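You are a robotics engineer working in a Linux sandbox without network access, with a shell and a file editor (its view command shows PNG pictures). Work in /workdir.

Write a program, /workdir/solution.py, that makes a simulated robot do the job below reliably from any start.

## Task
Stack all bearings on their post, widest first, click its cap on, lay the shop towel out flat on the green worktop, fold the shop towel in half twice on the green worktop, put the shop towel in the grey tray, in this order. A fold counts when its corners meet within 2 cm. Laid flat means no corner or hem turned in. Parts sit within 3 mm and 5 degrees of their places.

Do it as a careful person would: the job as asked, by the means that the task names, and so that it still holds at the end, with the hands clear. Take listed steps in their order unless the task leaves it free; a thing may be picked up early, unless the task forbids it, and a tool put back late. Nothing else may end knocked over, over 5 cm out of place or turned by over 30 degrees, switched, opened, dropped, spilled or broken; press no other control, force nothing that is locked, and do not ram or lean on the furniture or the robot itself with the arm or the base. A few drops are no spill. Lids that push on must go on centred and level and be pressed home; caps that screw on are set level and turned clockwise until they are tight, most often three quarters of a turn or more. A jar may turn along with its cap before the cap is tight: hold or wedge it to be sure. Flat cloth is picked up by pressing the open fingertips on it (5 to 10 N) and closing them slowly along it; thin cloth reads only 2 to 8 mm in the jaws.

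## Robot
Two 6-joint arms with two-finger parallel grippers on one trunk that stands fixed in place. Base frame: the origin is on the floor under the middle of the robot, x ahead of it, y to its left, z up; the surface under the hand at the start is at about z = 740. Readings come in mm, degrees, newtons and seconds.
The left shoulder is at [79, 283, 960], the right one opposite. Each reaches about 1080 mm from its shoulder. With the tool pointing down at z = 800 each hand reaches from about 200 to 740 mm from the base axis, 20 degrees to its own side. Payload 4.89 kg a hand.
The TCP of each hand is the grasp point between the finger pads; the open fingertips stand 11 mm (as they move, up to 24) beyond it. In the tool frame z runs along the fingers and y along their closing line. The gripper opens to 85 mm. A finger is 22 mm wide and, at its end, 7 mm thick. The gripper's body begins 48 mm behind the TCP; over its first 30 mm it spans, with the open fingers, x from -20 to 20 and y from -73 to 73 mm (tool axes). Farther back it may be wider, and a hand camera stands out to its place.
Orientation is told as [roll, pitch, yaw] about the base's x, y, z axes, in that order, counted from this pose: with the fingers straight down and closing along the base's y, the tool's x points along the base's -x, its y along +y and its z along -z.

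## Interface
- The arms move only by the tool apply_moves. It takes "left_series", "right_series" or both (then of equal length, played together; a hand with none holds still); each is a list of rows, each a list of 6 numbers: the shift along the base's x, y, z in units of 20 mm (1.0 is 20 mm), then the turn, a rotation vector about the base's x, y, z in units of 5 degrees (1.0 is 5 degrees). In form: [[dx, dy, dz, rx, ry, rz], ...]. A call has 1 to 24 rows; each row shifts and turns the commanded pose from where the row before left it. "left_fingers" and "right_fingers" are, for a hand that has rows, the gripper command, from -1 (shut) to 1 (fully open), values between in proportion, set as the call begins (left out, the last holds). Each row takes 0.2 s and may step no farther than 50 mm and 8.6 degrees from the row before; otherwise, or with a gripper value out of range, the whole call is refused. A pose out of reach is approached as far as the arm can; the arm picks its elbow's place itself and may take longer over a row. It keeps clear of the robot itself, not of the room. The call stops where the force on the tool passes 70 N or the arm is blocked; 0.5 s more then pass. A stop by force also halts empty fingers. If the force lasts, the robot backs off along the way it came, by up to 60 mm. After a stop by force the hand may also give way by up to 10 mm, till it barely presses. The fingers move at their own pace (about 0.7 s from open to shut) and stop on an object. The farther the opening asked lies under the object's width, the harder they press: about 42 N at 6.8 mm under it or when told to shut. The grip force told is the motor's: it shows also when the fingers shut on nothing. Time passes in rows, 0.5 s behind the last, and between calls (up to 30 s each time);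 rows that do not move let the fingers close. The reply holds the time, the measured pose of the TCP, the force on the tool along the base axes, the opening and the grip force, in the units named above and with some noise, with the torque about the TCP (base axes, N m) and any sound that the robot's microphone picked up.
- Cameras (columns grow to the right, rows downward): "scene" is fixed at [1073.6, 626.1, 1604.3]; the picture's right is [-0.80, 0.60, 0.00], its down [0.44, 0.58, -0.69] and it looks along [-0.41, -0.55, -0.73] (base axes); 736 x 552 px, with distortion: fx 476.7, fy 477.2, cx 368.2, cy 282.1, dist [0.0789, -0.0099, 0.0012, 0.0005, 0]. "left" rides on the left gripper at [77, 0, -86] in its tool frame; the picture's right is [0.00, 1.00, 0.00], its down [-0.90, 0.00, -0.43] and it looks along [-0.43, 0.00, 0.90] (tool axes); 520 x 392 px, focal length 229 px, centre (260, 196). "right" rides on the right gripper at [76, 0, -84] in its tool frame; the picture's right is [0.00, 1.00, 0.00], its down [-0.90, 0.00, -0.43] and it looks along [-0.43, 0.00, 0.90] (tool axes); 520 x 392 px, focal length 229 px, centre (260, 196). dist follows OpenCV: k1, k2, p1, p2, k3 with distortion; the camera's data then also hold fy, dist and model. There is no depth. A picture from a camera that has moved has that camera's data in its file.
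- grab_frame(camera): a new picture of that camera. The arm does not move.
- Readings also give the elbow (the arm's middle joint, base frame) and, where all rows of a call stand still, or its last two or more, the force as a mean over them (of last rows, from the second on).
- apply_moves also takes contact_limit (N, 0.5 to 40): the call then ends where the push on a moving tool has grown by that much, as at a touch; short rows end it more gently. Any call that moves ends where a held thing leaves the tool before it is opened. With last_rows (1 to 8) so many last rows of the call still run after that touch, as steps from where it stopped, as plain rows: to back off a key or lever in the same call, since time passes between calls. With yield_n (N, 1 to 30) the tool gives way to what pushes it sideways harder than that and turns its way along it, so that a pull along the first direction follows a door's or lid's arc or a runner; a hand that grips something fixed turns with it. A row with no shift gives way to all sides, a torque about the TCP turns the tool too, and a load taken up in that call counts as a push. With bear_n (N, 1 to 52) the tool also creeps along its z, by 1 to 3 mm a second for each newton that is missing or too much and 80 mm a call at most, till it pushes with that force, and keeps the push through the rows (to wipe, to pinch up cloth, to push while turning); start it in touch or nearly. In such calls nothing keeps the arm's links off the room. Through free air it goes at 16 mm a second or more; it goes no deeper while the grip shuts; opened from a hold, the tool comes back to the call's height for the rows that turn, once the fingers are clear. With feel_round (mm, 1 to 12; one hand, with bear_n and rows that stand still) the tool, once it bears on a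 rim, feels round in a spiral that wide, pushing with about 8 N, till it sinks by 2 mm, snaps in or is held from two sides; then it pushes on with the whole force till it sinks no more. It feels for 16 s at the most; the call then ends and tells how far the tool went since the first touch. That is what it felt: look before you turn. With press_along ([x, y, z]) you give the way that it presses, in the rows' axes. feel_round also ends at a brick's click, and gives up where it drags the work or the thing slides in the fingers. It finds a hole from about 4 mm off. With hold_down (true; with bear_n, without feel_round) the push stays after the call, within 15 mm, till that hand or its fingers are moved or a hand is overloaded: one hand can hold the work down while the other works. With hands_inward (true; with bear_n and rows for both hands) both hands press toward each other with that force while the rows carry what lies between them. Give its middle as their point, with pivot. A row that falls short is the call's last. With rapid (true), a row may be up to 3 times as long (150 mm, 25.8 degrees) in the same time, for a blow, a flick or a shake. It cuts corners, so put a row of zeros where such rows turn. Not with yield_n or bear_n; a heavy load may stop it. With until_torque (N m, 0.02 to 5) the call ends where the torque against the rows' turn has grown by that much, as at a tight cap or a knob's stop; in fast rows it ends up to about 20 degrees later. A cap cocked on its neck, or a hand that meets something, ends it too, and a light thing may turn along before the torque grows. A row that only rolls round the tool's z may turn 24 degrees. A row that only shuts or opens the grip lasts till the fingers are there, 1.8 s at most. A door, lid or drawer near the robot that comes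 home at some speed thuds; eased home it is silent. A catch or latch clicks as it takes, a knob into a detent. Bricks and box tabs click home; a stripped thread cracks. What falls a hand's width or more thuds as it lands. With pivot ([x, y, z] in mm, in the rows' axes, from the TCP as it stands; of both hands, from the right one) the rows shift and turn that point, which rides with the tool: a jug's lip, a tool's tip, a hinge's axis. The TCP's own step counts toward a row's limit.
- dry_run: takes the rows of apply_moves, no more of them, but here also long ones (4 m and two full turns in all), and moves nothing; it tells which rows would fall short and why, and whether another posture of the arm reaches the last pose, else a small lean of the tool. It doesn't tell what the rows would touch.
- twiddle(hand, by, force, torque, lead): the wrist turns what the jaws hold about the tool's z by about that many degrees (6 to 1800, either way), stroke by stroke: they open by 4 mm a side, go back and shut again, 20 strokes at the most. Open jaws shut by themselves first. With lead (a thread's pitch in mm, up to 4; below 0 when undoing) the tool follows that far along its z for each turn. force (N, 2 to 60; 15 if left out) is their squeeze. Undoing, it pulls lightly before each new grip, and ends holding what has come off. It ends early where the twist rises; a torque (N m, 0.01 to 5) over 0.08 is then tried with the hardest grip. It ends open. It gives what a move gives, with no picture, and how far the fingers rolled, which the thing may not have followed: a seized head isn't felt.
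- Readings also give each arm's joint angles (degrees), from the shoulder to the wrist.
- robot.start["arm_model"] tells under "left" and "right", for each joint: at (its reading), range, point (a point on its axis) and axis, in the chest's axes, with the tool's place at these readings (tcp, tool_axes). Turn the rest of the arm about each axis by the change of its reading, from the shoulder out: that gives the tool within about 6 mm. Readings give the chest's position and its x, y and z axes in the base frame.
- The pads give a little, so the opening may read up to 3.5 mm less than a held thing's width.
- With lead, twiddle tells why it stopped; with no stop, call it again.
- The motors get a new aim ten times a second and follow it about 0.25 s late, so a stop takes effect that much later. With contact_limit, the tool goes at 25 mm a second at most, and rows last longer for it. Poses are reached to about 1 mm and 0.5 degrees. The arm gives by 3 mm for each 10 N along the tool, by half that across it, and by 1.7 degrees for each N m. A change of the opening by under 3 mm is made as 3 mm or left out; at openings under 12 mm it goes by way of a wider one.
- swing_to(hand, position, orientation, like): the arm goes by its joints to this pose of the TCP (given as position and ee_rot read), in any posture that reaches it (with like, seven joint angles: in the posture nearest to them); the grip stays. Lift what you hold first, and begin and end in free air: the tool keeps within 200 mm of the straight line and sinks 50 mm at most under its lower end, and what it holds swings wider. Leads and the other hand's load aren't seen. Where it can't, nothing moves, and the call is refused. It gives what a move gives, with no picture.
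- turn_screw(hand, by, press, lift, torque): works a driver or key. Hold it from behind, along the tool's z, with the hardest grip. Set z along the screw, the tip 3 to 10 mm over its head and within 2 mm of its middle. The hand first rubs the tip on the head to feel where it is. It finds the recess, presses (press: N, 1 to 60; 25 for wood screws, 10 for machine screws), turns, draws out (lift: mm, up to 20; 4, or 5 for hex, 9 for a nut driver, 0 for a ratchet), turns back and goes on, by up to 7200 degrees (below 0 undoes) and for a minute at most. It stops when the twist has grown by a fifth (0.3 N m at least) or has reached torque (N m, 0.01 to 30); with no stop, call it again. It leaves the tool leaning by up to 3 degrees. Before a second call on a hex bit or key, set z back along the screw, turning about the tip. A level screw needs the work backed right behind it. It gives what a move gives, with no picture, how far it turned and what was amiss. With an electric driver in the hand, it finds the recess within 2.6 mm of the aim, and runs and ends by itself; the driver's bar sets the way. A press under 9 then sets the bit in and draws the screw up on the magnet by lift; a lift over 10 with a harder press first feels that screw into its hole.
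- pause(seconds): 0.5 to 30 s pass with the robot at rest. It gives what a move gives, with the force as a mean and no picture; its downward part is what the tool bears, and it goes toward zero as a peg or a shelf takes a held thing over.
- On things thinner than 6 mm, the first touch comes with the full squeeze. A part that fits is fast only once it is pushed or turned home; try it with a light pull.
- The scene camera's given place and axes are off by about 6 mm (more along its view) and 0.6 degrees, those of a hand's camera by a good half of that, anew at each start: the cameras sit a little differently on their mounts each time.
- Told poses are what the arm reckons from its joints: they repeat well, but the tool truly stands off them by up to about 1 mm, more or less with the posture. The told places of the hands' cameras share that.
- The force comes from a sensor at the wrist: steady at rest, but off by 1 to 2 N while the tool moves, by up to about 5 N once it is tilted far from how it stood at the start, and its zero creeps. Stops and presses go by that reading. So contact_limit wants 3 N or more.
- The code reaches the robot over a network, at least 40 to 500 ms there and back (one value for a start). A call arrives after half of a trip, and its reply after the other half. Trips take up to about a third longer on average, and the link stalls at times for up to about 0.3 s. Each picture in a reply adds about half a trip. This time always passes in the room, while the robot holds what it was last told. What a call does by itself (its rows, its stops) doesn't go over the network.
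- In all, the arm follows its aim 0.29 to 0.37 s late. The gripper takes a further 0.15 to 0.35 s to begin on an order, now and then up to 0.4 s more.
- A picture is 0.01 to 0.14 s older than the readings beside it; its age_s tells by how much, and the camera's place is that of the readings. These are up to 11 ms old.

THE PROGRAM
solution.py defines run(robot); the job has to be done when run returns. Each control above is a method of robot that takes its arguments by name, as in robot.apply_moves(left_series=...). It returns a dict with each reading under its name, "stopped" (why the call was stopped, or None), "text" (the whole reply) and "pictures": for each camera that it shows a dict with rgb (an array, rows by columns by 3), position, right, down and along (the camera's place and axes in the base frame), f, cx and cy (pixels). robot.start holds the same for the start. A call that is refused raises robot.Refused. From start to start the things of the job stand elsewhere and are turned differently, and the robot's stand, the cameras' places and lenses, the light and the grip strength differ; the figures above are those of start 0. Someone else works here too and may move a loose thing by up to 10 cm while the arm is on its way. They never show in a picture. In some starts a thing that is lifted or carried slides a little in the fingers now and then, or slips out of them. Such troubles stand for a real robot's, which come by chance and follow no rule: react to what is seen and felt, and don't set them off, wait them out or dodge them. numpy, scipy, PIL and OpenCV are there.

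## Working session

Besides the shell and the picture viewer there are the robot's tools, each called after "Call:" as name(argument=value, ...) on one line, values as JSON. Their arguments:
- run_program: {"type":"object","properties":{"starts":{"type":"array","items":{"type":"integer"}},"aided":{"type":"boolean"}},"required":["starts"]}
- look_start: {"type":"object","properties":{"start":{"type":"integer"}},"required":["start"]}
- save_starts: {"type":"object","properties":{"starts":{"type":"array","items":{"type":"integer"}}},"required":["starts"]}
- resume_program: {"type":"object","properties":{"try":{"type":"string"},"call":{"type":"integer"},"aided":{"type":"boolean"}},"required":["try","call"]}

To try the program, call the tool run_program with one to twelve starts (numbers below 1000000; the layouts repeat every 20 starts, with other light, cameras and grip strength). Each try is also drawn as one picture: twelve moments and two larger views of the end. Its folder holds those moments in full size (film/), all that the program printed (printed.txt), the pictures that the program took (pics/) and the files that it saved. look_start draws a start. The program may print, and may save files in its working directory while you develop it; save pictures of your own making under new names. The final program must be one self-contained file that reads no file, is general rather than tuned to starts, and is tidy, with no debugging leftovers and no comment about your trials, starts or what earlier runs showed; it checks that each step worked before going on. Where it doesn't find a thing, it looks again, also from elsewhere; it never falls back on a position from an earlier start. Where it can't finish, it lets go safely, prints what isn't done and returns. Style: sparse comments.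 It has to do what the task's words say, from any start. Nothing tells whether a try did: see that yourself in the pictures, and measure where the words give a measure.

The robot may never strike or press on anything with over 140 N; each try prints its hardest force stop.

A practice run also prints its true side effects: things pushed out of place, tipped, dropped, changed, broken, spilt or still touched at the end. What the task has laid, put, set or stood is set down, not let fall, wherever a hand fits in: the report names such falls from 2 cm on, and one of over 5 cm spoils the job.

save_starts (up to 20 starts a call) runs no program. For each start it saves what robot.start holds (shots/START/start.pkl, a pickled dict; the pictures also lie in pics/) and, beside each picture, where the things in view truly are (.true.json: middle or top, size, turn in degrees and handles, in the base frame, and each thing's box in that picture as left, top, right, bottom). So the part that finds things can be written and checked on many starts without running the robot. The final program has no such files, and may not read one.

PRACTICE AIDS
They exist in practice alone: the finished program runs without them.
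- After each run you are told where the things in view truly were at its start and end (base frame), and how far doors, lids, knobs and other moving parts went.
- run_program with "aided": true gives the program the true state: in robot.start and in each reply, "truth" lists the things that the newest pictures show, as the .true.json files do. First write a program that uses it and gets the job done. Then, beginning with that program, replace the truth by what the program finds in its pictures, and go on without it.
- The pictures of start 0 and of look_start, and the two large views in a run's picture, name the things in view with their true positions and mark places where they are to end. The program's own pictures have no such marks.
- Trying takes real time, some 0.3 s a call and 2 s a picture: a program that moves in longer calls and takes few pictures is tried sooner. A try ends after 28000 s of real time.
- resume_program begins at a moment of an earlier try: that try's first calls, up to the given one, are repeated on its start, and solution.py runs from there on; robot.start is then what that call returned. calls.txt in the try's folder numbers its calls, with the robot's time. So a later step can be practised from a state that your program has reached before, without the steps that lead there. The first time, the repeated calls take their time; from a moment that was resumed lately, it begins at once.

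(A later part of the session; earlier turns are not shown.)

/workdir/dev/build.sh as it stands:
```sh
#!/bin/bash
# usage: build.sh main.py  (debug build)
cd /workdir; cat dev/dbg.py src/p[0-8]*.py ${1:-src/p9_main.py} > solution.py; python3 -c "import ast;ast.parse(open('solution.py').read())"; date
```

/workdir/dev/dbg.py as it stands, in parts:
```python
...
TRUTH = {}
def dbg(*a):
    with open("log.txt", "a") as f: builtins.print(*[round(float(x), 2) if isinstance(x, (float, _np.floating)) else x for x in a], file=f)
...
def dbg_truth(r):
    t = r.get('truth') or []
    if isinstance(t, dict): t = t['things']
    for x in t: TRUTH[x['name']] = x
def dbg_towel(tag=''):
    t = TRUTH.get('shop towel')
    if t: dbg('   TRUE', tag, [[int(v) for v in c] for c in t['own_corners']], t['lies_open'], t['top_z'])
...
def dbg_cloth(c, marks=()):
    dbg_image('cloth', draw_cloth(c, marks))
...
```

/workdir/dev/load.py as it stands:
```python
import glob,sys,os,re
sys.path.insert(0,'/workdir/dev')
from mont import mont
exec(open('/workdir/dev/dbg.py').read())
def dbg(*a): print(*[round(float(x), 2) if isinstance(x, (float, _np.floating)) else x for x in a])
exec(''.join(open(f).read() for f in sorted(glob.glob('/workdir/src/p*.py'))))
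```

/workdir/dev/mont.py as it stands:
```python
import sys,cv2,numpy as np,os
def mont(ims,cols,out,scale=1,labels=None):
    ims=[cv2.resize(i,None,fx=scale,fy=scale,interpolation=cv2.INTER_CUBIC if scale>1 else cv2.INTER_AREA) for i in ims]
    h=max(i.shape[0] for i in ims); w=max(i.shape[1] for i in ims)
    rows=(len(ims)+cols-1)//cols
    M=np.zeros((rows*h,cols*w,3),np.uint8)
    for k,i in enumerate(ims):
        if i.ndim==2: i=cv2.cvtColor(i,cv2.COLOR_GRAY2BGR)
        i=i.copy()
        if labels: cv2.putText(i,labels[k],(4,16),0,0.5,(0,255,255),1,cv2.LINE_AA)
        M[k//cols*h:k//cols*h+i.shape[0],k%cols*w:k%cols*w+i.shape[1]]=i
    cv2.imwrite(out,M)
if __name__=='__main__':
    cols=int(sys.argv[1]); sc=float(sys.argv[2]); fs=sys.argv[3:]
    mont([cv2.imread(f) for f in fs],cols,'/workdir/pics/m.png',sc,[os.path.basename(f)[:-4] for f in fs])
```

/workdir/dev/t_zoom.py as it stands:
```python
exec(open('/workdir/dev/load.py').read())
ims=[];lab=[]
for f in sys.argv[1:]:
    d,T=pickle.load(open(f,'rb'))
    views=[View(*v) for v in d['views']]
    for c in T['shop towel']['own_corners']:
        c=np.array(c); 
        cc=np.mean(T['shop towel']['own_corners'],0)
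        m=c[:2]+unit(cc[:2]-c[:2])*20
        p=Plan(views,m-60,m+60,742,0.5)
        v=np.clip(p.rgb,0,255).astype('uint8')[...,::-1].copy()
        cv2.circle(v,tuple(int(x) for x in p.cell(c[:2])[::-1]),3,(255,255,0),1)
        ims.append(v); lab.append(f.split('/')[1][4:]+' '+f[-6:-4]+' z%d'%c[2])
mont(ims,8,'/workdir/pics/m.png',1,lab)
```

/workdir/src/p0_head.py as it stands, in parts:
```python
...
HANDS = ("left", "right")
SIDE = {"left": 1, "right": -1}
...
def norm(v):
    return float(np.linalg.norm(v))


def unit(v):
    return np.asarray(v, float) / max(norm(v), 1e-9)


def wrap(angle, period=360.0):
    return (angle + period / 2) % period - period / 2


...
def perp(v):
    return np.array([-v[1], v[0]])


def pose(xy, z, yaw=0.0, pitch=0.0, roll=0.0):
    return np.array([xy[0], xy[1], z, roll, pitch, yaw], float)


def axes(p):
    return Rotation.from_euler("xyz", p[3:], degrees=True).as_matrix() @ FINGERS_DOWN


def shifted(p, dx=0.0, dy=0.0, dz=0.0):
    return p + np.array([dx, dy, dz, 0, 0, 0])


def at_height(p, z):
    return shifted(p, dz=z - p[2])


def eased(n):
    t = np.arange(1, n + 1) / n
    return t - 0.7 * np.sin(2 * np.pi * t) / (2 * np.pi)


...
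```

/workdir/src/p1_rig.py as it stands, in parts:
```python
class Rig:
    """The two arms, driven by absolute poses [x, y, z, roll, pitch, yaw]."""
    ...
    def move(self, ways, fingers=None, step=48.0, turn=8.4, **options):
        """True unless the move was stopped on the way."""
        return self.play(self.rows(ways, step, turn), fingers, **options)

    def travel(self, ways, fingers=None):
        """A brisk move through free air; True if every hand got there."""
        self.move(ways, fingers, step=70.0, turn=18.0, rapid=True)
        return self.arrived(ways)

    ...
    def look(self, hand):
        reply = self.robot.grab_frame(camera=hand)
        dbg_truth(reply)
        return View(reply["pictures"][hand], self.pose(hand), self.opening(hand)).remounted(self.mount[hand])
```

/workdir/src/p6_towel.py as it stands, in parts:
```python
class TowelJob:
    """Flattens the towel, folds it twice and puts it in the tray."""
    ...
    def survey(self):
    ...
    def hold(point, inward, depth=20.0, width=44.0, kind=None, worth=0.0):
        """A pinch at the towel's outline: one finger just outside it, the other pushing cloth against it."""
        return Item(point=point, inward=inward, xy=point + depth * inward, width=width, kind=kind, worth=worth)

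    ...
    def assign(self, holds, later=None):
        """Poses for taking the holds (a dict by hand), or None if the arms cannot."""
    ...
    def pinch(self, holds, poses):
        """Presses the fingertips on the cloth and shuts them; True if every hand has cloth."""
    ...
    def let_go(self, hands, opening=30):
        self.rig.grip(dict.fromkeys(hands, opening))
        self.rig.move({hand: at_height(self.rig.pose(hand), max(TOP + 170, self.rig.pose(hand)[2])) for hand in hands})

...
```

View /workdir/pics/m.png

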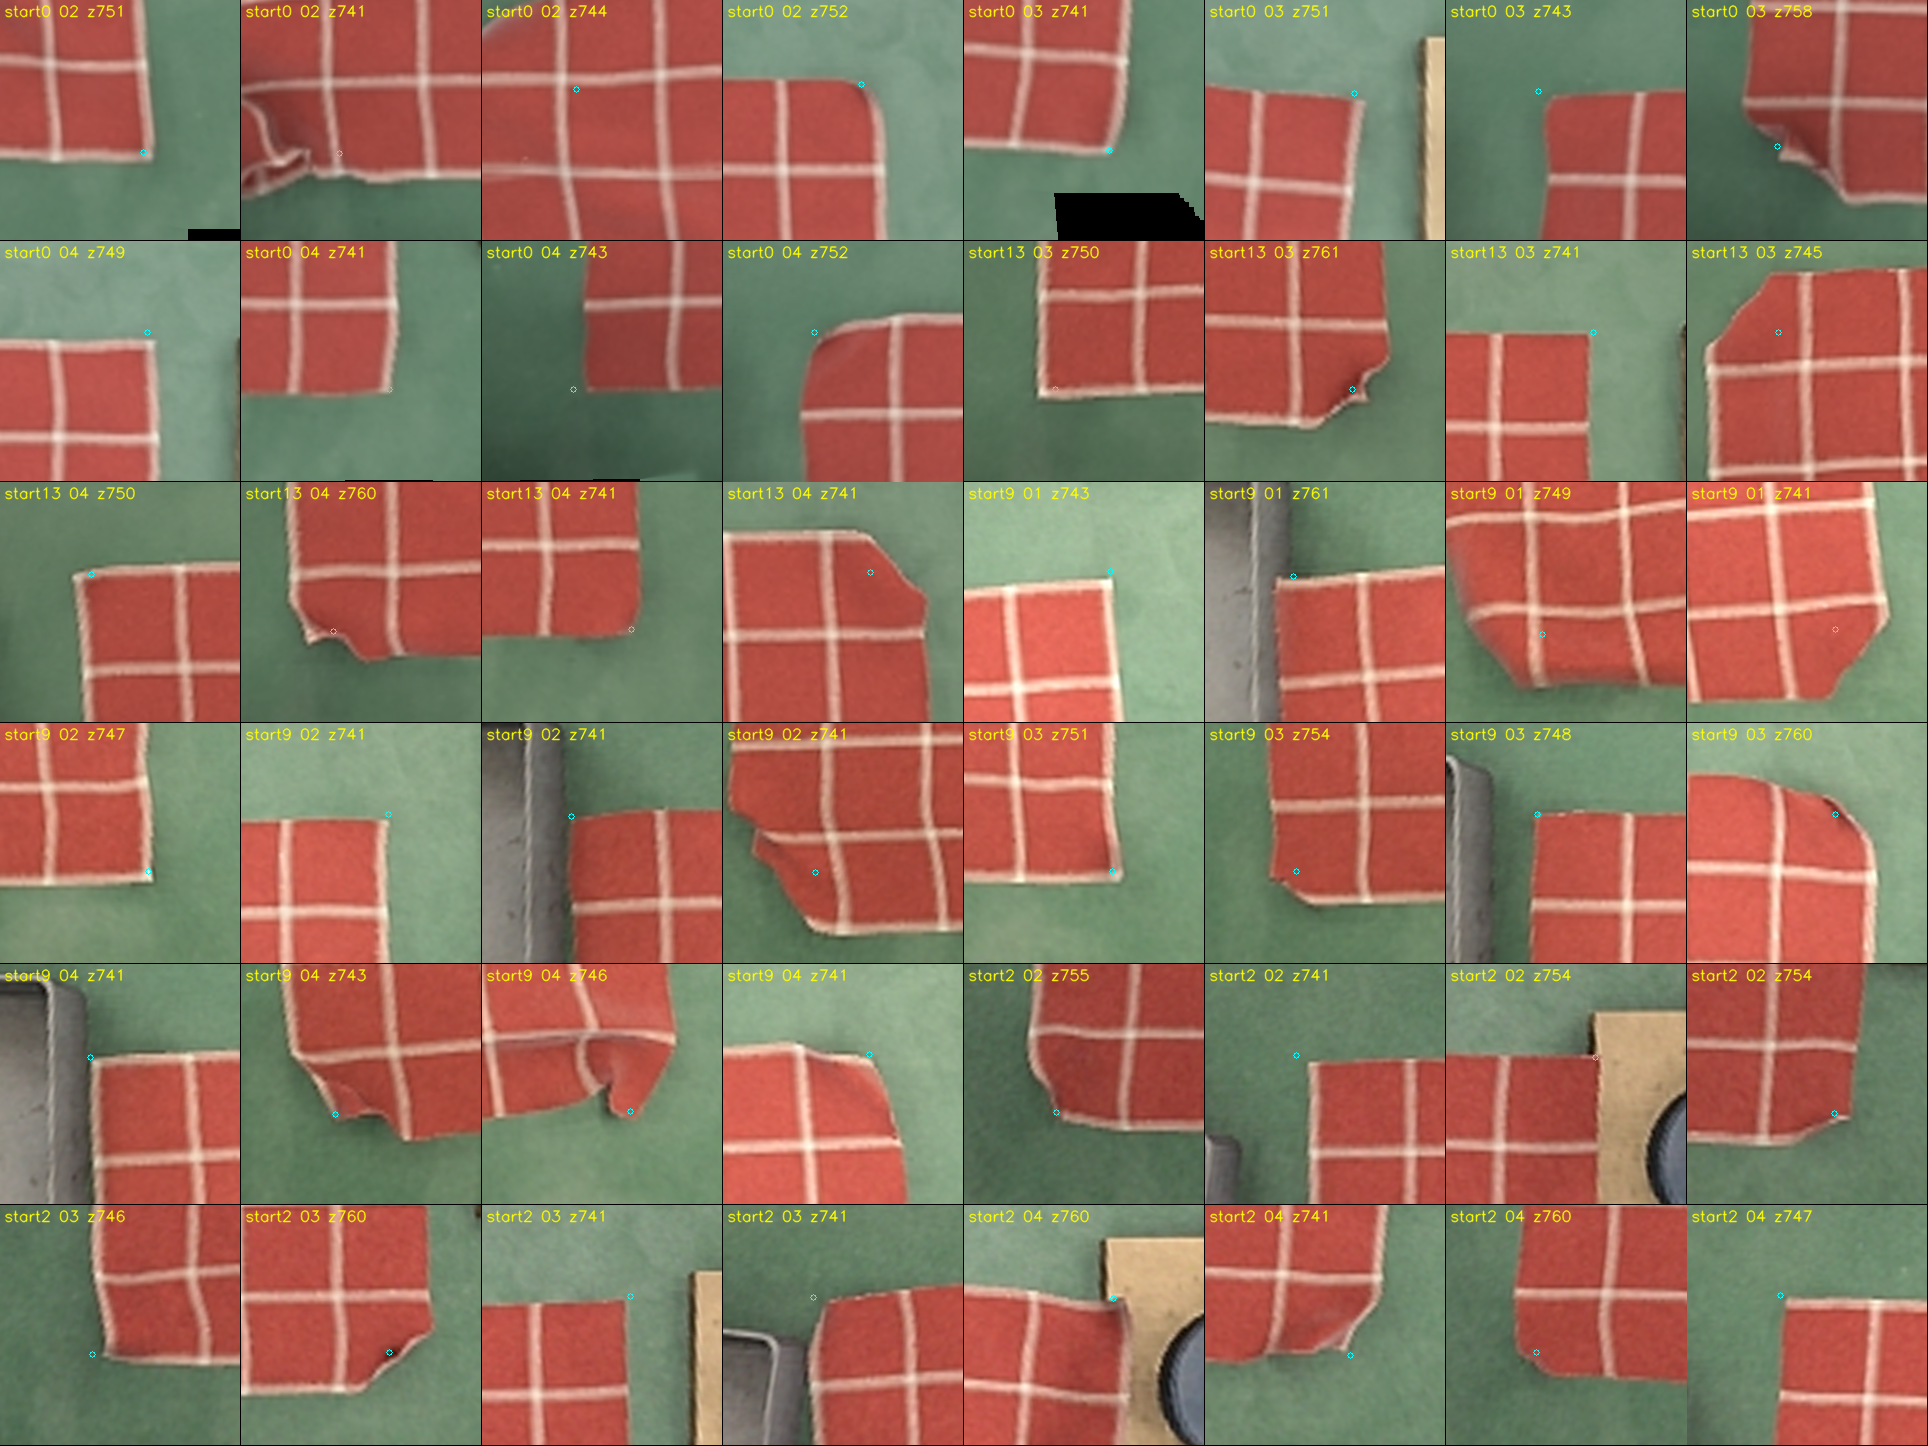

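```bash
cd /workdir
for s in 0 2 9 13; do echo == $s; grep -n "^survey\|^spread" runs/007_start$s/log.txt | cut -c1-150; done; head -30 runs/007_start9/calls.txt; grep -c . runs/007_start9/calls.txt; grep -n "grab_frame" runs/007_start9/calls.txt | head -20
```

```text
== 0
7:survey 6.5 0.24 [237.8 211.7] [(array([810., -71.]), np.float64(0.55), 1)]
8:spread [(array([802., -89.]), 1, np.float64(0.79)), (array([ 787., -272.]), None, 0.07)] {'left': 4.619434776181208, 'right': 4.619434776181208}
26:survey 46.6 0.72 [392.9 321.8] [(array([459., -61.]), np.float64(0.85), 0), (array([ 502., -344.]), np.float64(0.36), 1)]
27:spread [(array([474., -73.]), 0, 1.0), (array([ 515., -328.]), 1, np.float64(0.52))] {'left': 83.20429274079589, 'right': -92.35281242818678}
45:survey 91.1 0.73 [389.7 315.4] [(array([853., -25.]), np.float64(0.69), 0), (array([470., -46.]), np.float64(0.55), 1)]
46:spread [(array([840., -40.]), 0, np.float64(0.98)), (array([484., -60.]), 1, np.float64(0.79))] {'left': 180.0404704483965, 'right': 1.413512181885
65:survey 136.5 0.95 [394.8 392.3] [(array([482.,  49.]), np.float64(0.76), 1), (array([871.,  22.]), np.float64(0.69), 0), (array([ 464., -345.]), np
66:spread [(array([494.,  33.]), 1, 1.0), (array([ 477., -330.]), 0, np.float64(0.53))] {'left': 100.82260588244975, 'right': -98.97267872087883}
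84:survey 181.7 0.95 [395. 392.] [(array([452.,  33.]), np.float64(0.8), 0), (array([844.,  30.]), np.float64(0.64), 1), (array([ 846., -353.]), np.fl
105:survey 228.1 0.54 [401.1 228.3] [(array([ 837., -237.]), np.float64(0.71), 0), (array([448., -14.]), np.float64(0.23), 0)]
126:survey 275.7 0.32 [262.9 257.4] [(array([576.,  -6.]), np.float64(0.27), 0)]
== 2
7:survey 5.4 0.25 [227.5 218.7] [(array([734., -46.]), np.float64(0.48), 1)]
8:spread [(array([718., -57.]), 1, np.float64(0.68)), (array([ 645., -212.]), None, 0.07)] {'left': 25.086253237838662, 'right': 25.086253237838662}
26:survey 39.5 0.7 [399.7 314.1] [(array([360.,  16.]), np.float64(0.83), 0), (array([749.,  46.]), np.float64(0.27), 1)]
27:spread [(array([732.,  30.]), 1, 0.6), (array([375.,   4.]), 0, 1.0)] {'left': 184.10036445349806, 'right': -8.464953639078885}
46:survey 77.6 0.96 [400.4 401.1] [(array([ 362., -263.]), np.float64(0.79), 1), (array([363., 134.]), np.float64(0.29), 1)]
48:spread [(array([ 375., -249.]), 1, 1.0), (array([ 728., -245.]), 0, 0.6)] {'left': -0.9477858150403904, 'right': -194.98041082373157}
67:survey 121.7 0.95 [394.3 402.6] [(array([361.,  90.]), np.float64(0.82), 0), (array([ 760., -282.]), np.float64(0.48), 1)]
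68:spread [(array([715.,  80.]), 1, 0.6), (array([376.,  77.]), 0, 1.0)] {'left': 136.26136465484262, 'right': -3.740656059856292}
87:survey 160.4 0.96 [397.3 396.2] [(array([ 359., -249.]), np.float64(0.8), 1)]
104:survey 194.9 0.5 [394.  218.7] [(array([ 747., -181.]), np.float64(0.46), 0), (array([ 355., -149.]), np.float64(0.4), 1), (array([371.,  51.]), n
121:survey 225.2 0.36 [267.4 297.3] []
== 9
7:survey 5.3 0.27 [269.1 224.9] [(array([615.,  43.]), np.float64(0.47), 1)]
8:spread [(array([614.,  23.]), 1, np.float64(0.67)), (array([ 679., -172.]), None, 0.11)] {'left': -18.43224037472737, 'right': -18.43224037472737}
26:survey 45.1 0.95 [399.6 397.8] [(array([362.,  -8.]), np.float64(0.86), 0), (array([ 390., -395.]), np.float64(0.37), 0)]
27:spread [(array([378., -21.]), 0, 1.0), (array([741., -17.]), 1, 0.6)] {'left': -90.71475591072164, 'right': -90.71475591072164}
49:survey 90.9 0.97 [399.5 405.6] [(array([381.,  17.]), np.float64(0.83), 1), (array([771.,  30.]), np.float64(0.81), 0), (array([ 390., -383.]), np.
50:spread [(array([757.,  15.]), 0, 1.0), (array([395.,   3.]), 1, 1.0)] {'left': 178.6331960759038, 'right': 2.7816017370502664}
69:survey 132.7 0.97 [400. 400.] [(array([ 362., -358.]), np.float64(0.71), 0), (array([759.,  41.]), np.float64(0.65), 0)]
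72:spread [(array([ 377., -344.]), 0, 1.0), (array([ 733., -334.]), 1, 0.6)] {'left': 5.187047730698623, 'right': -142.98780109000364}
91:survey 173.7 0.96 [399.5 401.4] [(array([ 376., -382.]), np.float64(0.35), 0)]
108:survey 207.1 0.49 [424.6 215.6] [(array([ 365., -252.]), np.float64(0.59), 0), (array([359., -74.]), np.float64(0.31), 1)]
125:survey 238.5 0.31 [267.4 235.3] [(array([ 461., -235.]), np.float64(0.8), 0)]
== 13
7:survey 6.6 0.25 [217.1 244.9] [(array([ 770., -155.]), np.float64(0.33), 1)]
8:spread [(array([ 749., -170.]), None, 0.2), (array([ 537., -285.]), None, 0.12)] {'left': 61.66287446895876, 'right': 61.66287446895876}
26:survey 51.9 0.38 [222.3 468.1] [(array([ 582., -333.]), np.float64(0.88), 0)]
27:spread [(array([775., -15.]), None, 0.2), (array([ 600., -327.]), 0, 1.0)] {'left': 29.329131365558624, 'right': -67.50734144178546}
45:survey 90.9 0.82 [392.9 413. ] [(array([ 407., -311.]), np.float64(0.79), 1), (array([ 791., -406.]), np.float64(0.7), 0)]
46:spread [(array([ 425., -304.]), 1, 1.0), (array([ 778., -391.]), 0, np.float64(0.99))] {'left': 31.87655034921434, 'right': -187.71992108442748}
65:survey 139.9 0.98 [404.5 398.2] [(array([402., -22.]), np.float64(0.79), 0), (array([ 800., -417.]), np.float64(0.75), 0)]
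66:spread [(array([416., -36.]), 0, 1.0), (array([760., -40.]), 1, 0.6)] {'left': -89.30644055694967, 'right': -89.30644055694967}
84:survey 184.2 0.99 [399.8 404.9] [(array([ 410., -437.]), np.float64(0.81), 0), (array([797., -26.]), np.float64(0.66), 0)]
105:survey 229.7 0.54 [418.9 226.4] [(array([ 380., -295.]), np.float64(0.81), 0)]
122:survey 266.4 0.33 [244.1 256.1] [(array([ 496., -311.]), np.float64(0.8), 0)]
1 1.7 s apply_moves
2 1.8 s grab_frame
3 2.0 s grab_frame
4 3.6 s apply_moves
5 3.7 s grab_frame
6 5.3 s apply_moves
7 5.4 s grab_frame
8 5.9 s dry_run
9 9.0 s apply_moves
10 11.6 s apply_moves
11 13.5 s apply_moves
12 19.6 s apply_moves
13 20.8 s apply_moves
14 25.1 s apply_moves
15 28.4 s apply_moves
16 28.5 s grab_frame
17 30.7 s apply_moves
18 32.0 s apply_moves
19 37.2 s apply_moves
20 38.7 s apply_moves
21 40.0 s apply_moves
22 42.5 s apply_moves
23 42.6 s grab_frame
24 45.1 s apply_moves
25 45.2 s grab_frame
26 45.8 s dry_run
27 48.2 s apply_moves
28 50.1 s apply_moves
29 52.0 s apply_moves
30 58.1 s apply_moves
137
2:2 1.8 s grab_frame
3:3 2.0 s grab_frame
5:5 3.7 s grab_frame
7:7 5.4 s grab_frame
16:16 28.5 s grab_frame
23:23 42.6 s grab_frame
25:25 45.2 s grab_frame
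38:38 74.2 s grab_frame
45:45 89.4 s grab_frame
47:47 91.1 s grab_frame
57:57 117.4 s grab_frame
64:64 131.2 s grab_frame
66:66 132.9 s grab_frame
78:78 157.1 s grab_frame
85:85 171.3 s grab_frame
87:87 173.8 s grab_frame
97:97 196.1 s grab_frame
102:102 205.6 s grab_frame
104:104 207.3 s grab_frame
114:114 225.3 s grab_frame
```

```bash
cd /workdir && grep -n "grab_frame" runs/007_start0/calls.txt | sed -n 8,16p; cat > dev/exp_common.py <<'EOF'
TOP=740.0
PARK={"left":pose((430,470),1050),"right":pose((430,-520),1050)}
RELEASE=5
def setup(robot):
    dbg(time.time()); dbg_truth(robot.start)
    rig=Rig(robot)
    if 'left_position' not in robot.start:
        rig.state=robot.apply_moves(left_series=[[0]*6])
    rig.travel({'left':PARK['left'],'right':pose((500,-300),1100)},dict.fromkeys(HANDS,85)); rig.look('right'); rig.look('left')
    post=np.array(TRUTH['bearing post']['centre']); W=post[:2]+(274,-350)
    tr=TRUTH['grey tray']; tc=np.array(tr.get('top',tr.get('centre')))[:2]; ty=wrap(tr['yaw'],90)
    ymax=tc[1]+130*(abs(np.cos(np.radians(ty)))+abs(np.sin(np.radians(ty))))
    def clear(p,w):
        cam=p[:3]+axes(p)@[77,0,-86]
        return norm(cam[:2]-post[:2])>45
    bench=Item(front=W[0]-394,spot=np.array([max(W[0]-394+35,350)+200,max((ymax+W[1]+285)/2,W[1]+285-240)]),clear=clear,tc=tc,ty=ty)
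    return rig,bench,TowelJob(rig,bench)
def corners(rig,tag='',hand='scene'):
    dbg_truth(rig.robot.grab_frame(camera=hand)); dbg_towel(tag)
    return np.array(TRUTH['shop towel']['own_corners'])
def wipe(job,strokes,z=3.0):
    """strokes: hand -> (from, to)"""
    rig=job.rig
    P=job.assign({h:job.hold(b,unit(a-b),0,0) for h,(a,b) in strokes.items()})
    if not P: dbg('no wipe'); return
    A={h:pose(strokes[h][0],job.touch+z,P[h][5]) for h in P}; B={h:pose(strokes[h][1],job.touch+z,P[h][5]) for h in P}
    rig.travel({h:[at_height(rig.pose(h),max(rig.pose(h)[2],860)),at_height(A[h],860)] for h in P},dict.fromkeys(P,0))
    rig.move({h:[shifted(A[h],dz=15),A[h]] for h in P},step=30)
    rig.move(B,step=12)
    rig.move({h:shifted(B[h],dz=100) for h in P})
EOF
cat > dev/m8.py <<'EOF'
def run(robot):
    rig,bench,job=setup(robot)
    C=corners(rig,'begin','right')[:,:2]; mid=C.mean(0)
    o=np.argsort(C[:,0]); near=sorted(o[:2],key=lambda k:-C[k,1]); far=sorted(o[2:],key=lambda k:-C[k,1])
    wipe(job,{h:(C[k]+70*unit(mid-C[k]),C[k]-50*unit(mid-C[k])) for h,k in zip(HANDS,far)},4)
    cloth=job.survey(); dbg_cloth(cloth)
    C=np.array(TRUTH['shop towel']['own_corners'])[:,:2]
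    u=unit(C[far].sum(0)-C[near].sum(0)); v=perp(u)
    holds={'left':job.hold(C[near[0]],unit(u-v),19,44),'right':job.hold(C[near[1]]+14*v,u,19,44)}
    later={'left':90,'right':0}
    P=job.assign(holds,later)
    ok=job.pinch(holds,P); corners(rig,'pinched')
    E={'left':pose(C[far[0]]+41*unit(-u-v),job.touch+7,P['left'][5]+90),'right':pose(C[far[1]]+14*v-41*u,job.touch+7,P['right'][5])}
    t=eased(22)
    ways={h:[P[h]+s*(E[h]-P[h])+np.array([0,0,150*np.sin(np.pi*s)**0.8+8*(1-s),0,0,0])+np.r_[-SIDE[h]*v*8*np.sin(np.pi*s),0,0,0,0] for s in np.clip(t,0,0.99999)] for h in HANDS}
    rig.move(ways); corners(rig,'laid')
    job.let_go(HANDS,30)
    cloth=job.survey(); dbg_cloth(cloth)
    wipe(job,{'left':(E['left'][:2]+30*unit(-u-v),C[far[0]]-15*unit(-u-v)),'right':(E['right'][:2]-30*u,C[far[1]]+14*v+15*u)},5)
    cloth=job.survey(); dbg_cloth(cloth)
    dbg(time.time())
EOF
cat > dev/bx.sh <<'EOF'
#!/bin/bash
cd /workdir; cat dev/exp_common.py $1 > /tmp/main.py; dev/build.sh /tmp/main.py
EOF
chmod +x dev/bx.sh; dev/bx.sh dev/m8.py
```

```text
34:34 71.7 s grab_frame
41:41 89.3 s grab_frame
43:43 91.5 s grab_frame
53:53 116.5 s grab_frame
60:60 134.7 s grab_frame
62:62 136.9 s grab_frame
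71:71 162.5 s grab_frame
78:78 179.9 s grab_frame
80:80 182.1 s grab_frame
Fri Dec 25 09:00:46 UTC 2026
```

Call:
resume_program(try="007_start9", call=46, aided=true)

```text
start 9: the program ran to its end; ended at 158 s after 37 calls; force stops 0; side effects: none; picture: runs/008_start9/film.png
truly, at the start (base frame, mm): white-sealed bearing middle [576.0, 240.0, 755.0], turned -90.0 degrees; black-sealed bearing middle [462.0, 104.0, 756.0], turned 154.0 degrees; blue-sealed bearing middle [495.0, 292.0, 754.0], turned -112.0 degrees; red-sealed bearing middle [563.0, 77.0, 755.0], turned 36.0 degrees; green-sealed bearing middle [291.0, 186.0, 752.0], turned -65.0 degrees; orange-sealed bearing middle [586.0, 170.0, 754.0], turned -90.0 degrees; brown-sealed bearing middle [487.0, 189.0, 753.0], turned 47.0 degrees; keeper cap middle [622.0, 295.0, 753.0], turned 85.0 degrees; shop towel middle [564.0, -126.0, 759.0], its own corners [[536.0, -137.0, 741.0], [503.0, -233.0, 741.0], [659.0, -168.0, 757.0], [611.0, 42.0, 741.0]], 29% lying open; green worktop top [647.0, -210.0, 740.0], turned -90.0 degrees; grey tray top [474.0, -513.0, 744.0], turned -90.0 degrees; bearing board middle [458.0, 180.0, 744.0], turned -90.0 degrees; bearing post middle [373.0, 140.0, 804.0], turned -90.0 degrees; new copper coil middle [608.0, 660.0, 759.0], turned -90.0 degrees
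truly, at the end (base frame, mm): white-sealed bearing middle [576.0, 240.0, 755.0], turned -90.0 degrees; black-sealed bearing middle [462.0, 104.0, 756.0], turned 154.0 degrees; blue-sealed bearing middle [495.0, 292.0, 754.0], turned -112.0 degrees; red-sealed bearing middle [563.0, 77.0, 755.0], turned 36.0 degrees; green-sealed bearing middle [291.0, 186.0, 752.0], turned -65.0 degrees; orange-sealed bearing middle [586.0, 170.0, 754.0], turned -90.0 degrees; brown-sealed bearing middle [487.0, 189.0, 753.0], turned 47.0 degrees; keeper cap middle [622.0, 295.0, 753.0], turned 85.0 degrees; shop towel middle [719.0, -201.0, 743.0], its own corners [[800.0, 1.0, 744.0], [797.0, -25.0, 754.0], [815.0, -373.0, 755.0], [805.0, -364.0, 741.0]], 50% lying open; green worktop top [647.0, -210.0, 740.0], turned -90.0 degrees; grey tray top [474.0, -514.0, 744.0], turned -90.0 degrees; new copper coil middle [608.0, 660.0, 759.0], turned -90.0 degrees; bearing board middle [458.0, 180.0, 744.0], turned -90.0 degrees; bearing post middle [373.0, 140.0, 804.0], turned -90.0 degrees; wing nut middle [668.0, 797.0, 867.0], turned -90.0 degrees
```

Call:
resume_program(try="007_start0", call=61, aided=true)

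```text
start 0: the program ran to its end; ended at 199 s after 36 calls; force stops 0; side effects: none; picture: runs/009_start0/film.png
truly, at the start (base frame, mm): white-sealed bearing middle [726.0, 240.0, 755.0], turned -90.0 degrees; black-sealed bearing middle [644.0, 118.0, 756.0], turned -90.0 degrees; blue-sealed bearing middle [611.0, 220.0, 756.0], turned -28.0 degrees; red-sealed bearing middle [723.0, 87.0, 755.0], turned 39.0 degrees; green-sealed bearing middle [612.0, 293.0, 752.0], turned -130.0 degrees; orange-sealed bearing middle [736.0, 170.0, 754.0], turned -90.0 degrees; brown-sealed bearing middle [676.0, 180.0, 753.0], turned -90.0 degrees; keeper cap middle [478.0, 225.0, 758.0], turned 77.0 degrees; shop towel middle [712.0, -206.0, 761.0], its own corners [[684.0, -205.0, 741.0], [627.0, -290.0, 759.0], [769.0, -255.0, 741.0], [806.0, -76.0, 744.0]], 25% lying open; green worktop top [797.0, -210.0, 740.0], turned -90.0 degrees; grey tray top [603.0, -550.0, 744.0], turned -84.0 degrees; bearing post middle [523.0, 140.0, 804.0], turned -90.0 degrees; bearing board middle [608.0, 180.0, 744.0], turned -90.0 degrees
truly, at the end (base frame, mm): white-sealed bearing middle [726.0, 240.0, 755.0], turned -90.0 degrees; black-sealed bearing middle [644.0, 118.0, 756.0], turned -90.0 degrees; blue-sealed bearing middle [611.0, 220.0, 756.0], turned -28.0 degrees; red-sealed bearing middle [723.0, 87.0, 755.0], turned 39.0 degrees; green-sealed bearing middle [612.0, 293.0, 752.0], turned -130.0 degrees; orange-sealed bearing middle [736.0, 170.0, 754.0], turned -90.0 degrees; brown-sealed bearing middle [676.0, 180.0, 753.0], turned -90.0 degrees; keeper cap middle [478.0, 225.0, 758.0], turned 77.0 degrees; shop towel middle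 [754.0, -162.0, 743.0], its own corners [[857.0, 29.0, 741.0], [863.0, 11.0, 745.0], [837.0, -350.0, 758.0], [840.0, -354.0, 741.0]], 51% lying open; green worktop top [797.0, -210.0, 740.0], turned -90.0 degrees; grey tray top [603.0, -550.0, 744.0], turned -84.0 degrees; bearing post middle [523.0, 140.0, 804.0], turned -90.0 degrees
```

```bash
cd /workdir; for r in 008_start9 009_start0; do head -1 runs/$r/log.txt; tail -1 runs/$r/log.txt; grep -v "mv" runs/$r/log.txt | cut -c1-200; done; grep mv runs/008_start9/log.txt | cut -c1-220; python3 dev/mont.py 3 0.8 runs/008_start9/cloth_* runs/009_start0/cloth_*; cp pics/m.png pics/m2.png; python3 dev/t_zoom.py runs/008_start9/survey_* runs/009_start0/survey_*
```

```text
1798189741.64
1798189912.4
1798189741.64
   TRUE begin [[766, 28, 747], [380, 18, 741], [389, -375, 741], [746, -327, 741]] 0.98 752.0
   TRUE survey [[815, -11, 744], [425, -13, 741], [430, -376, 741], [788, -370, 741]] 0.95 765.0
survey 111.9 0.94 [399.8 398.1] [(array([425., -14.]), np.float64(0.8), 1), (array([819., -10.]), np.float64(0.75), 0), (array([ 430., -384.]), np.float64(0.25), 0)]
   TRUE pinched [[803, -2, 744], [439, -25, 751], [449, -377, 760], [781, -365, 741]] 0.95 769.0
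   TRUE laid [[803, -2, 744], [788, -41, 748], [747, -372, 756], [782, -363, 741]] 0.51 763.0
   TRUE survey [[803, -2, 744], [792, -34, 753], [751, -382, 759], [782, -363, 741]] 0.52 762.0
survey 141.5 0.5 [210.6 404. ] [(array([614.,   5.]), np.float64(0.68), 1), (array([807.,  -1.]), np.float64(0.44), 0)]
   TRUE survey [[800, 1, 744], [797, -25, 754], [815, -373, 755], [805, -364, 741]] 0.5 767.0
survey 158.1 0.49 [203.2 406.8] [(array([ 656., -414.]), np.float64(0.68), 1), (array([608.,  -6.]), np.float64(0.67), 1), (array([804.,   2.]), np.float64(0.42), 0)]
1798189912.4
1798190509.67
1798190677.16
1798190509.67
   TRUE begin [[868, 19, 741], [480, 43, 751], [462, -346, 743], [823, -343, 758]] 0.99 758.0
   dry: left hand would fall short: row 5, 6 (row 5: joint 3 at its end (1 is at the shoulder); short by 20.0 mm and 1.0 degrees; another posture of the arm reaches the last pose
   dry: left hand would fall short: row 5, 6 (row 5: joint 3 at its end (1 is at the shoulder); short by 20.0 mm and 1.0 degrees; another posture of the arm reaches the last pose
   dry: left hand would fall short: row 5, 6 (row 5: joint 3 at its end (1 is at the shoulder); short by 17.0 mm and 3.0 degrees; another posture of the arm reaches the last pose
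   dry: left hand would fall short: row 5, 6 (row 5: joint 3 at its end (1 is at the shoulder); short by 17.0 mm and 3.0 degrees; another posture of the arm reaches the last pose
no wipe
   TRUE survey [[868, 19, 741], [480, 43, 751], [462, -346, 743], [823, -343, 758]] 0.99 758.0
survey 147.4 0.95 [395.4 392. ] [(array([481.,  48.]), np.float64(0.75), 1), (array([871.,  23.]), np.float64(0.71), 0), (array([ 463., -345.]), np.float64(0.35), 0)]
   TRUE pinched [[856, 28, 741], [489, 27, 765], [481, -342, 753], [812, -335, 758]] 0.96 766.0
   TRUE laid [[857, 29, 741], [842, -13, 763], [783, -338, 752], [812, -335, 758]] 0.5 766.0
   TRUE survey [[857, 28, 741], [862, 7, 750], [778, -346, 752], [817, -336, 760]] 0.5 764.0
survey 181.1 0.47 [201.3 402.4] [(array([676.,  51.]), np.float64(0.77), 0)]
   TRUE survey [[857, 29, 741], [863, 11, 745], [837, -350, 758], [840, -354, 741]] 0.51 758.0
survey 198.6 0.48 [203.2 400.1] [(array([ 648., -351.]), np.float64(0.78), 0), (array([676.,  51.]), np.float64(0.77), 0), (array([ 846., -351.]), np.float64(0.54), 0)]
1798190677.16
      mv 93.6 5 {'l': 85, 'r': 85}  |l [ 430.9  470.5 1049.8   -0.2    0.2    0.3] F[ 0.1 -0.5 -0.3] o84.8/0 |r [ 500.3 -299.5 1098.9   -0.1   -0.1    0.1] F[-0.2 -0.1  0.5] o85.2/0 
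      mv 99.1 10 {'l': 0, 'r': 0}  |l [716.1 -19.2 860.1   0.   -0.3 -45.7] F[ 0.4 -0.4  0.1] o0.0/17 |r [ 694.6 -279.4  860.6    0.1    0.    47.2] F[0.1 0.3 0.2] o0.0/17 
      mv 101.4 4   |l [716.  -22.4 767.2   0.    0.  -45.7] F[-0.1 -0.6  0.9] o0.0/17 |r [ 694.8 -279.4  767.9    0.1    0.    47.2] F[ 0.4 -0.2  0.4] o0.0/17 
      mv 104.3 11   |l [802.2  62.7 768.9  -0.1  -0.1 -45.7] F[-0.3 -0.4 -0.2] o0.0/17 |r [ 782.5 -361.1  768.     0.2    0.    47.2] F[-0.2  0.4  0.4] o0.0/17 
      mv 106.0 3   |l [800.8  62.7 867.2   0.4   0.2 -45.2] F[-0.1 -0.9 -0.5] o0.0/17 |r [ 782.5 -361.1  867.6   -0.2   -0.1   47.2] F[0.2 0.1 0.4] o0.0/17 
      mv 109.3 9 {'l': 85, 'r': 85}  |l [ 430.5  471.3 1050.3   -0.4    0.2    0. ] F[ 0.  -0.3  0. ] o84.8/0 |r [ 481.3 -154.8 1089.8   -0.2    8.1    0.1] F[ 0.1  0.5 -0.1] o85.2/0 
      mv 111.9 4   |r [ 739.2 -153.5 1071.2    0.2    5.    -0.3] F[0.2 0.2 0.4] o85.2/0 
      mv 115.8 9 {'l': 44, 'r': 44}  |l [ 439.2  -24.7  903.5    0.1    0.  -134.4] F[ 0.3  0.3 -0.3] o43.9/0 |r [ 448.5 -361.4  903.    -0.2    0.1  -89.2] F[ 0.1 -0.1  0.1] o44.5/0 
      mv 118.4 5 {'l': 44, 'r': 44}  |l [ 438.   -27.2  768.2    0.1    0.  -134.4] F[ 0.  -0.1  0.4] o43.9/0 |r [ 448.6 -362.2  767.6   -0.2    0.1  -89.2] F[0.5 0.4 0.6] o44.5/0 
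      mv 120.3 6  {'bear_n': 8} |l [ 439.2  -28.5  761.9    0.6   -0.2 -134.4] F[ 0.4 -0.1  5.4] o45.2/2 |r [ 449.4 -362.3  763.     0.2    0.1  -89.2] F[0.  0.  5.2] o45.2/1 
      mv 126.4 3 {'l': 0, 'r': 0} {'bear_n': 8} |l [ 438.2  -28.1  765.     0.2   -0.1 -134.3] F[0.8 0.2 7.5] o2.3/6 |r [ 448.8 -361.8  766.2    0.1    0.2  -89.3] F[-1.1  0.   8.3] o2.3/21 
      mv 127.5 2 {'l': 0, 'r': 0}  |l [ 437.7  -25.4  773.9    0.    -0.1 -134.3] F[ 0.4 -0.5  0. ] o2.3/6 |r [ 449.  -362.   775.1   -0.3   -0.2  -89.7] F[-0.1  0.1  0.2] o2.3/21 
      mv 133.2 22   |l [786.8 -39.6 771.8  -0.1  -0.2 -44.9] F[0.5 0.3 1.5] o2.3/6 |r [ 746.3 -356.4  771.9    0.2    0.2  -89.2] F[-0.3 -0.3  1.4] o2.3/20 
      mv 134.9 1 {'l': 30, 'r': 30}  |l [786.8 -39.7 771.6   0.   -0.2 -44.4] F[0.5 0.3 1.2] o30.4/0 |r [ 746.5 -356.7  771.6    0.1    0.2  -89.2] F[ 0.  -0.1  0.7] o30.4/0 
      mv 136.2 3   |l [786.5 -40.2 909.5   0.   -0.2 -44.4] F[ 0.3  0.3 -0.5] o30.4/0 |r [ 746.5 -356.8  909.6    0.2    0.2  -89.2] F[ 0.6  0.2 -0.1] o30.4/0 
      mv 139.8 10 {'l': 85, 'r': 85}  |l [ 431.9  469.9 1050.3    0.1    0.3   -0.3] F[ 1.  -0.8  0.8] o84.8/0 |r [ 481.1 -153.7 1089.6    0.     8.     0. ] F[-0.1  0.2  0.2] o85.2/0 
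      mv 141.5 4   |r [ 740.  -154.3 1069.8   -0.1    5.2    0.1] F[0.2 0.5 0.3] o85.2/0 
      mv 146.8 11 {'l': 0, 'r': 0}  |l [764.6 -62.3 858.8  -0.3  -0.3 -44.5] F[ 0.  -0.2  0.5] o0.0/16 |r [ 716.1 -354.6  860.4    0.2   -0.5  -89.4] F[-0.2  0.   0.2] o0.0/17 
      mv 149.2 4   |l [765.1 -61.7 769.2   0.    0.3 -44.5] F[ 0.3 -0.4 -0.1] o0.0/16 |r [ 717.5 -358.4  768.2    0.     0.2  -89.4] F[-0.1  0.1  0.2] o0.0/17 
      mv 151.5 8   |l [825.    0.1 769.6   0.1  -0.1 -44. ] F[0.2 0.  1.1] o0.0/15 |r [ 802.6 -355.4  769.8    0.     0.2  -89.4] F[-0.5 -0.6  0.8] o0.0/17 
      mv 152.8 3   |l [825.8  -0.2 867.8   0.1   0.  -44.5] F[-0.8 -0.5 -0.8] o0.0/16 |r [ 803.  -355.6  868.3    0.1   -0.3  -89.4] F[ 0.  -0.1  0. ] o0.0/17 
      mv 156.4 10 {'l': 85, 'r': 85}  |l [ 429.8  469.5 1050.4   -0.2    0.1   -0. ] F[-0.1  0.1  0.2] o85.2/0 |r [ 480.2 -154.3 1091.1   -0.3    8.1   -0.2] F[ 0.1  0.1 -0.2] o85.2/0 
      mv 158.1 4   |r [ 739.6 -153.5 1070.1    0.1    5.2   -0.1] F[-0.5  0.5  0.5] o85.2/0 
```

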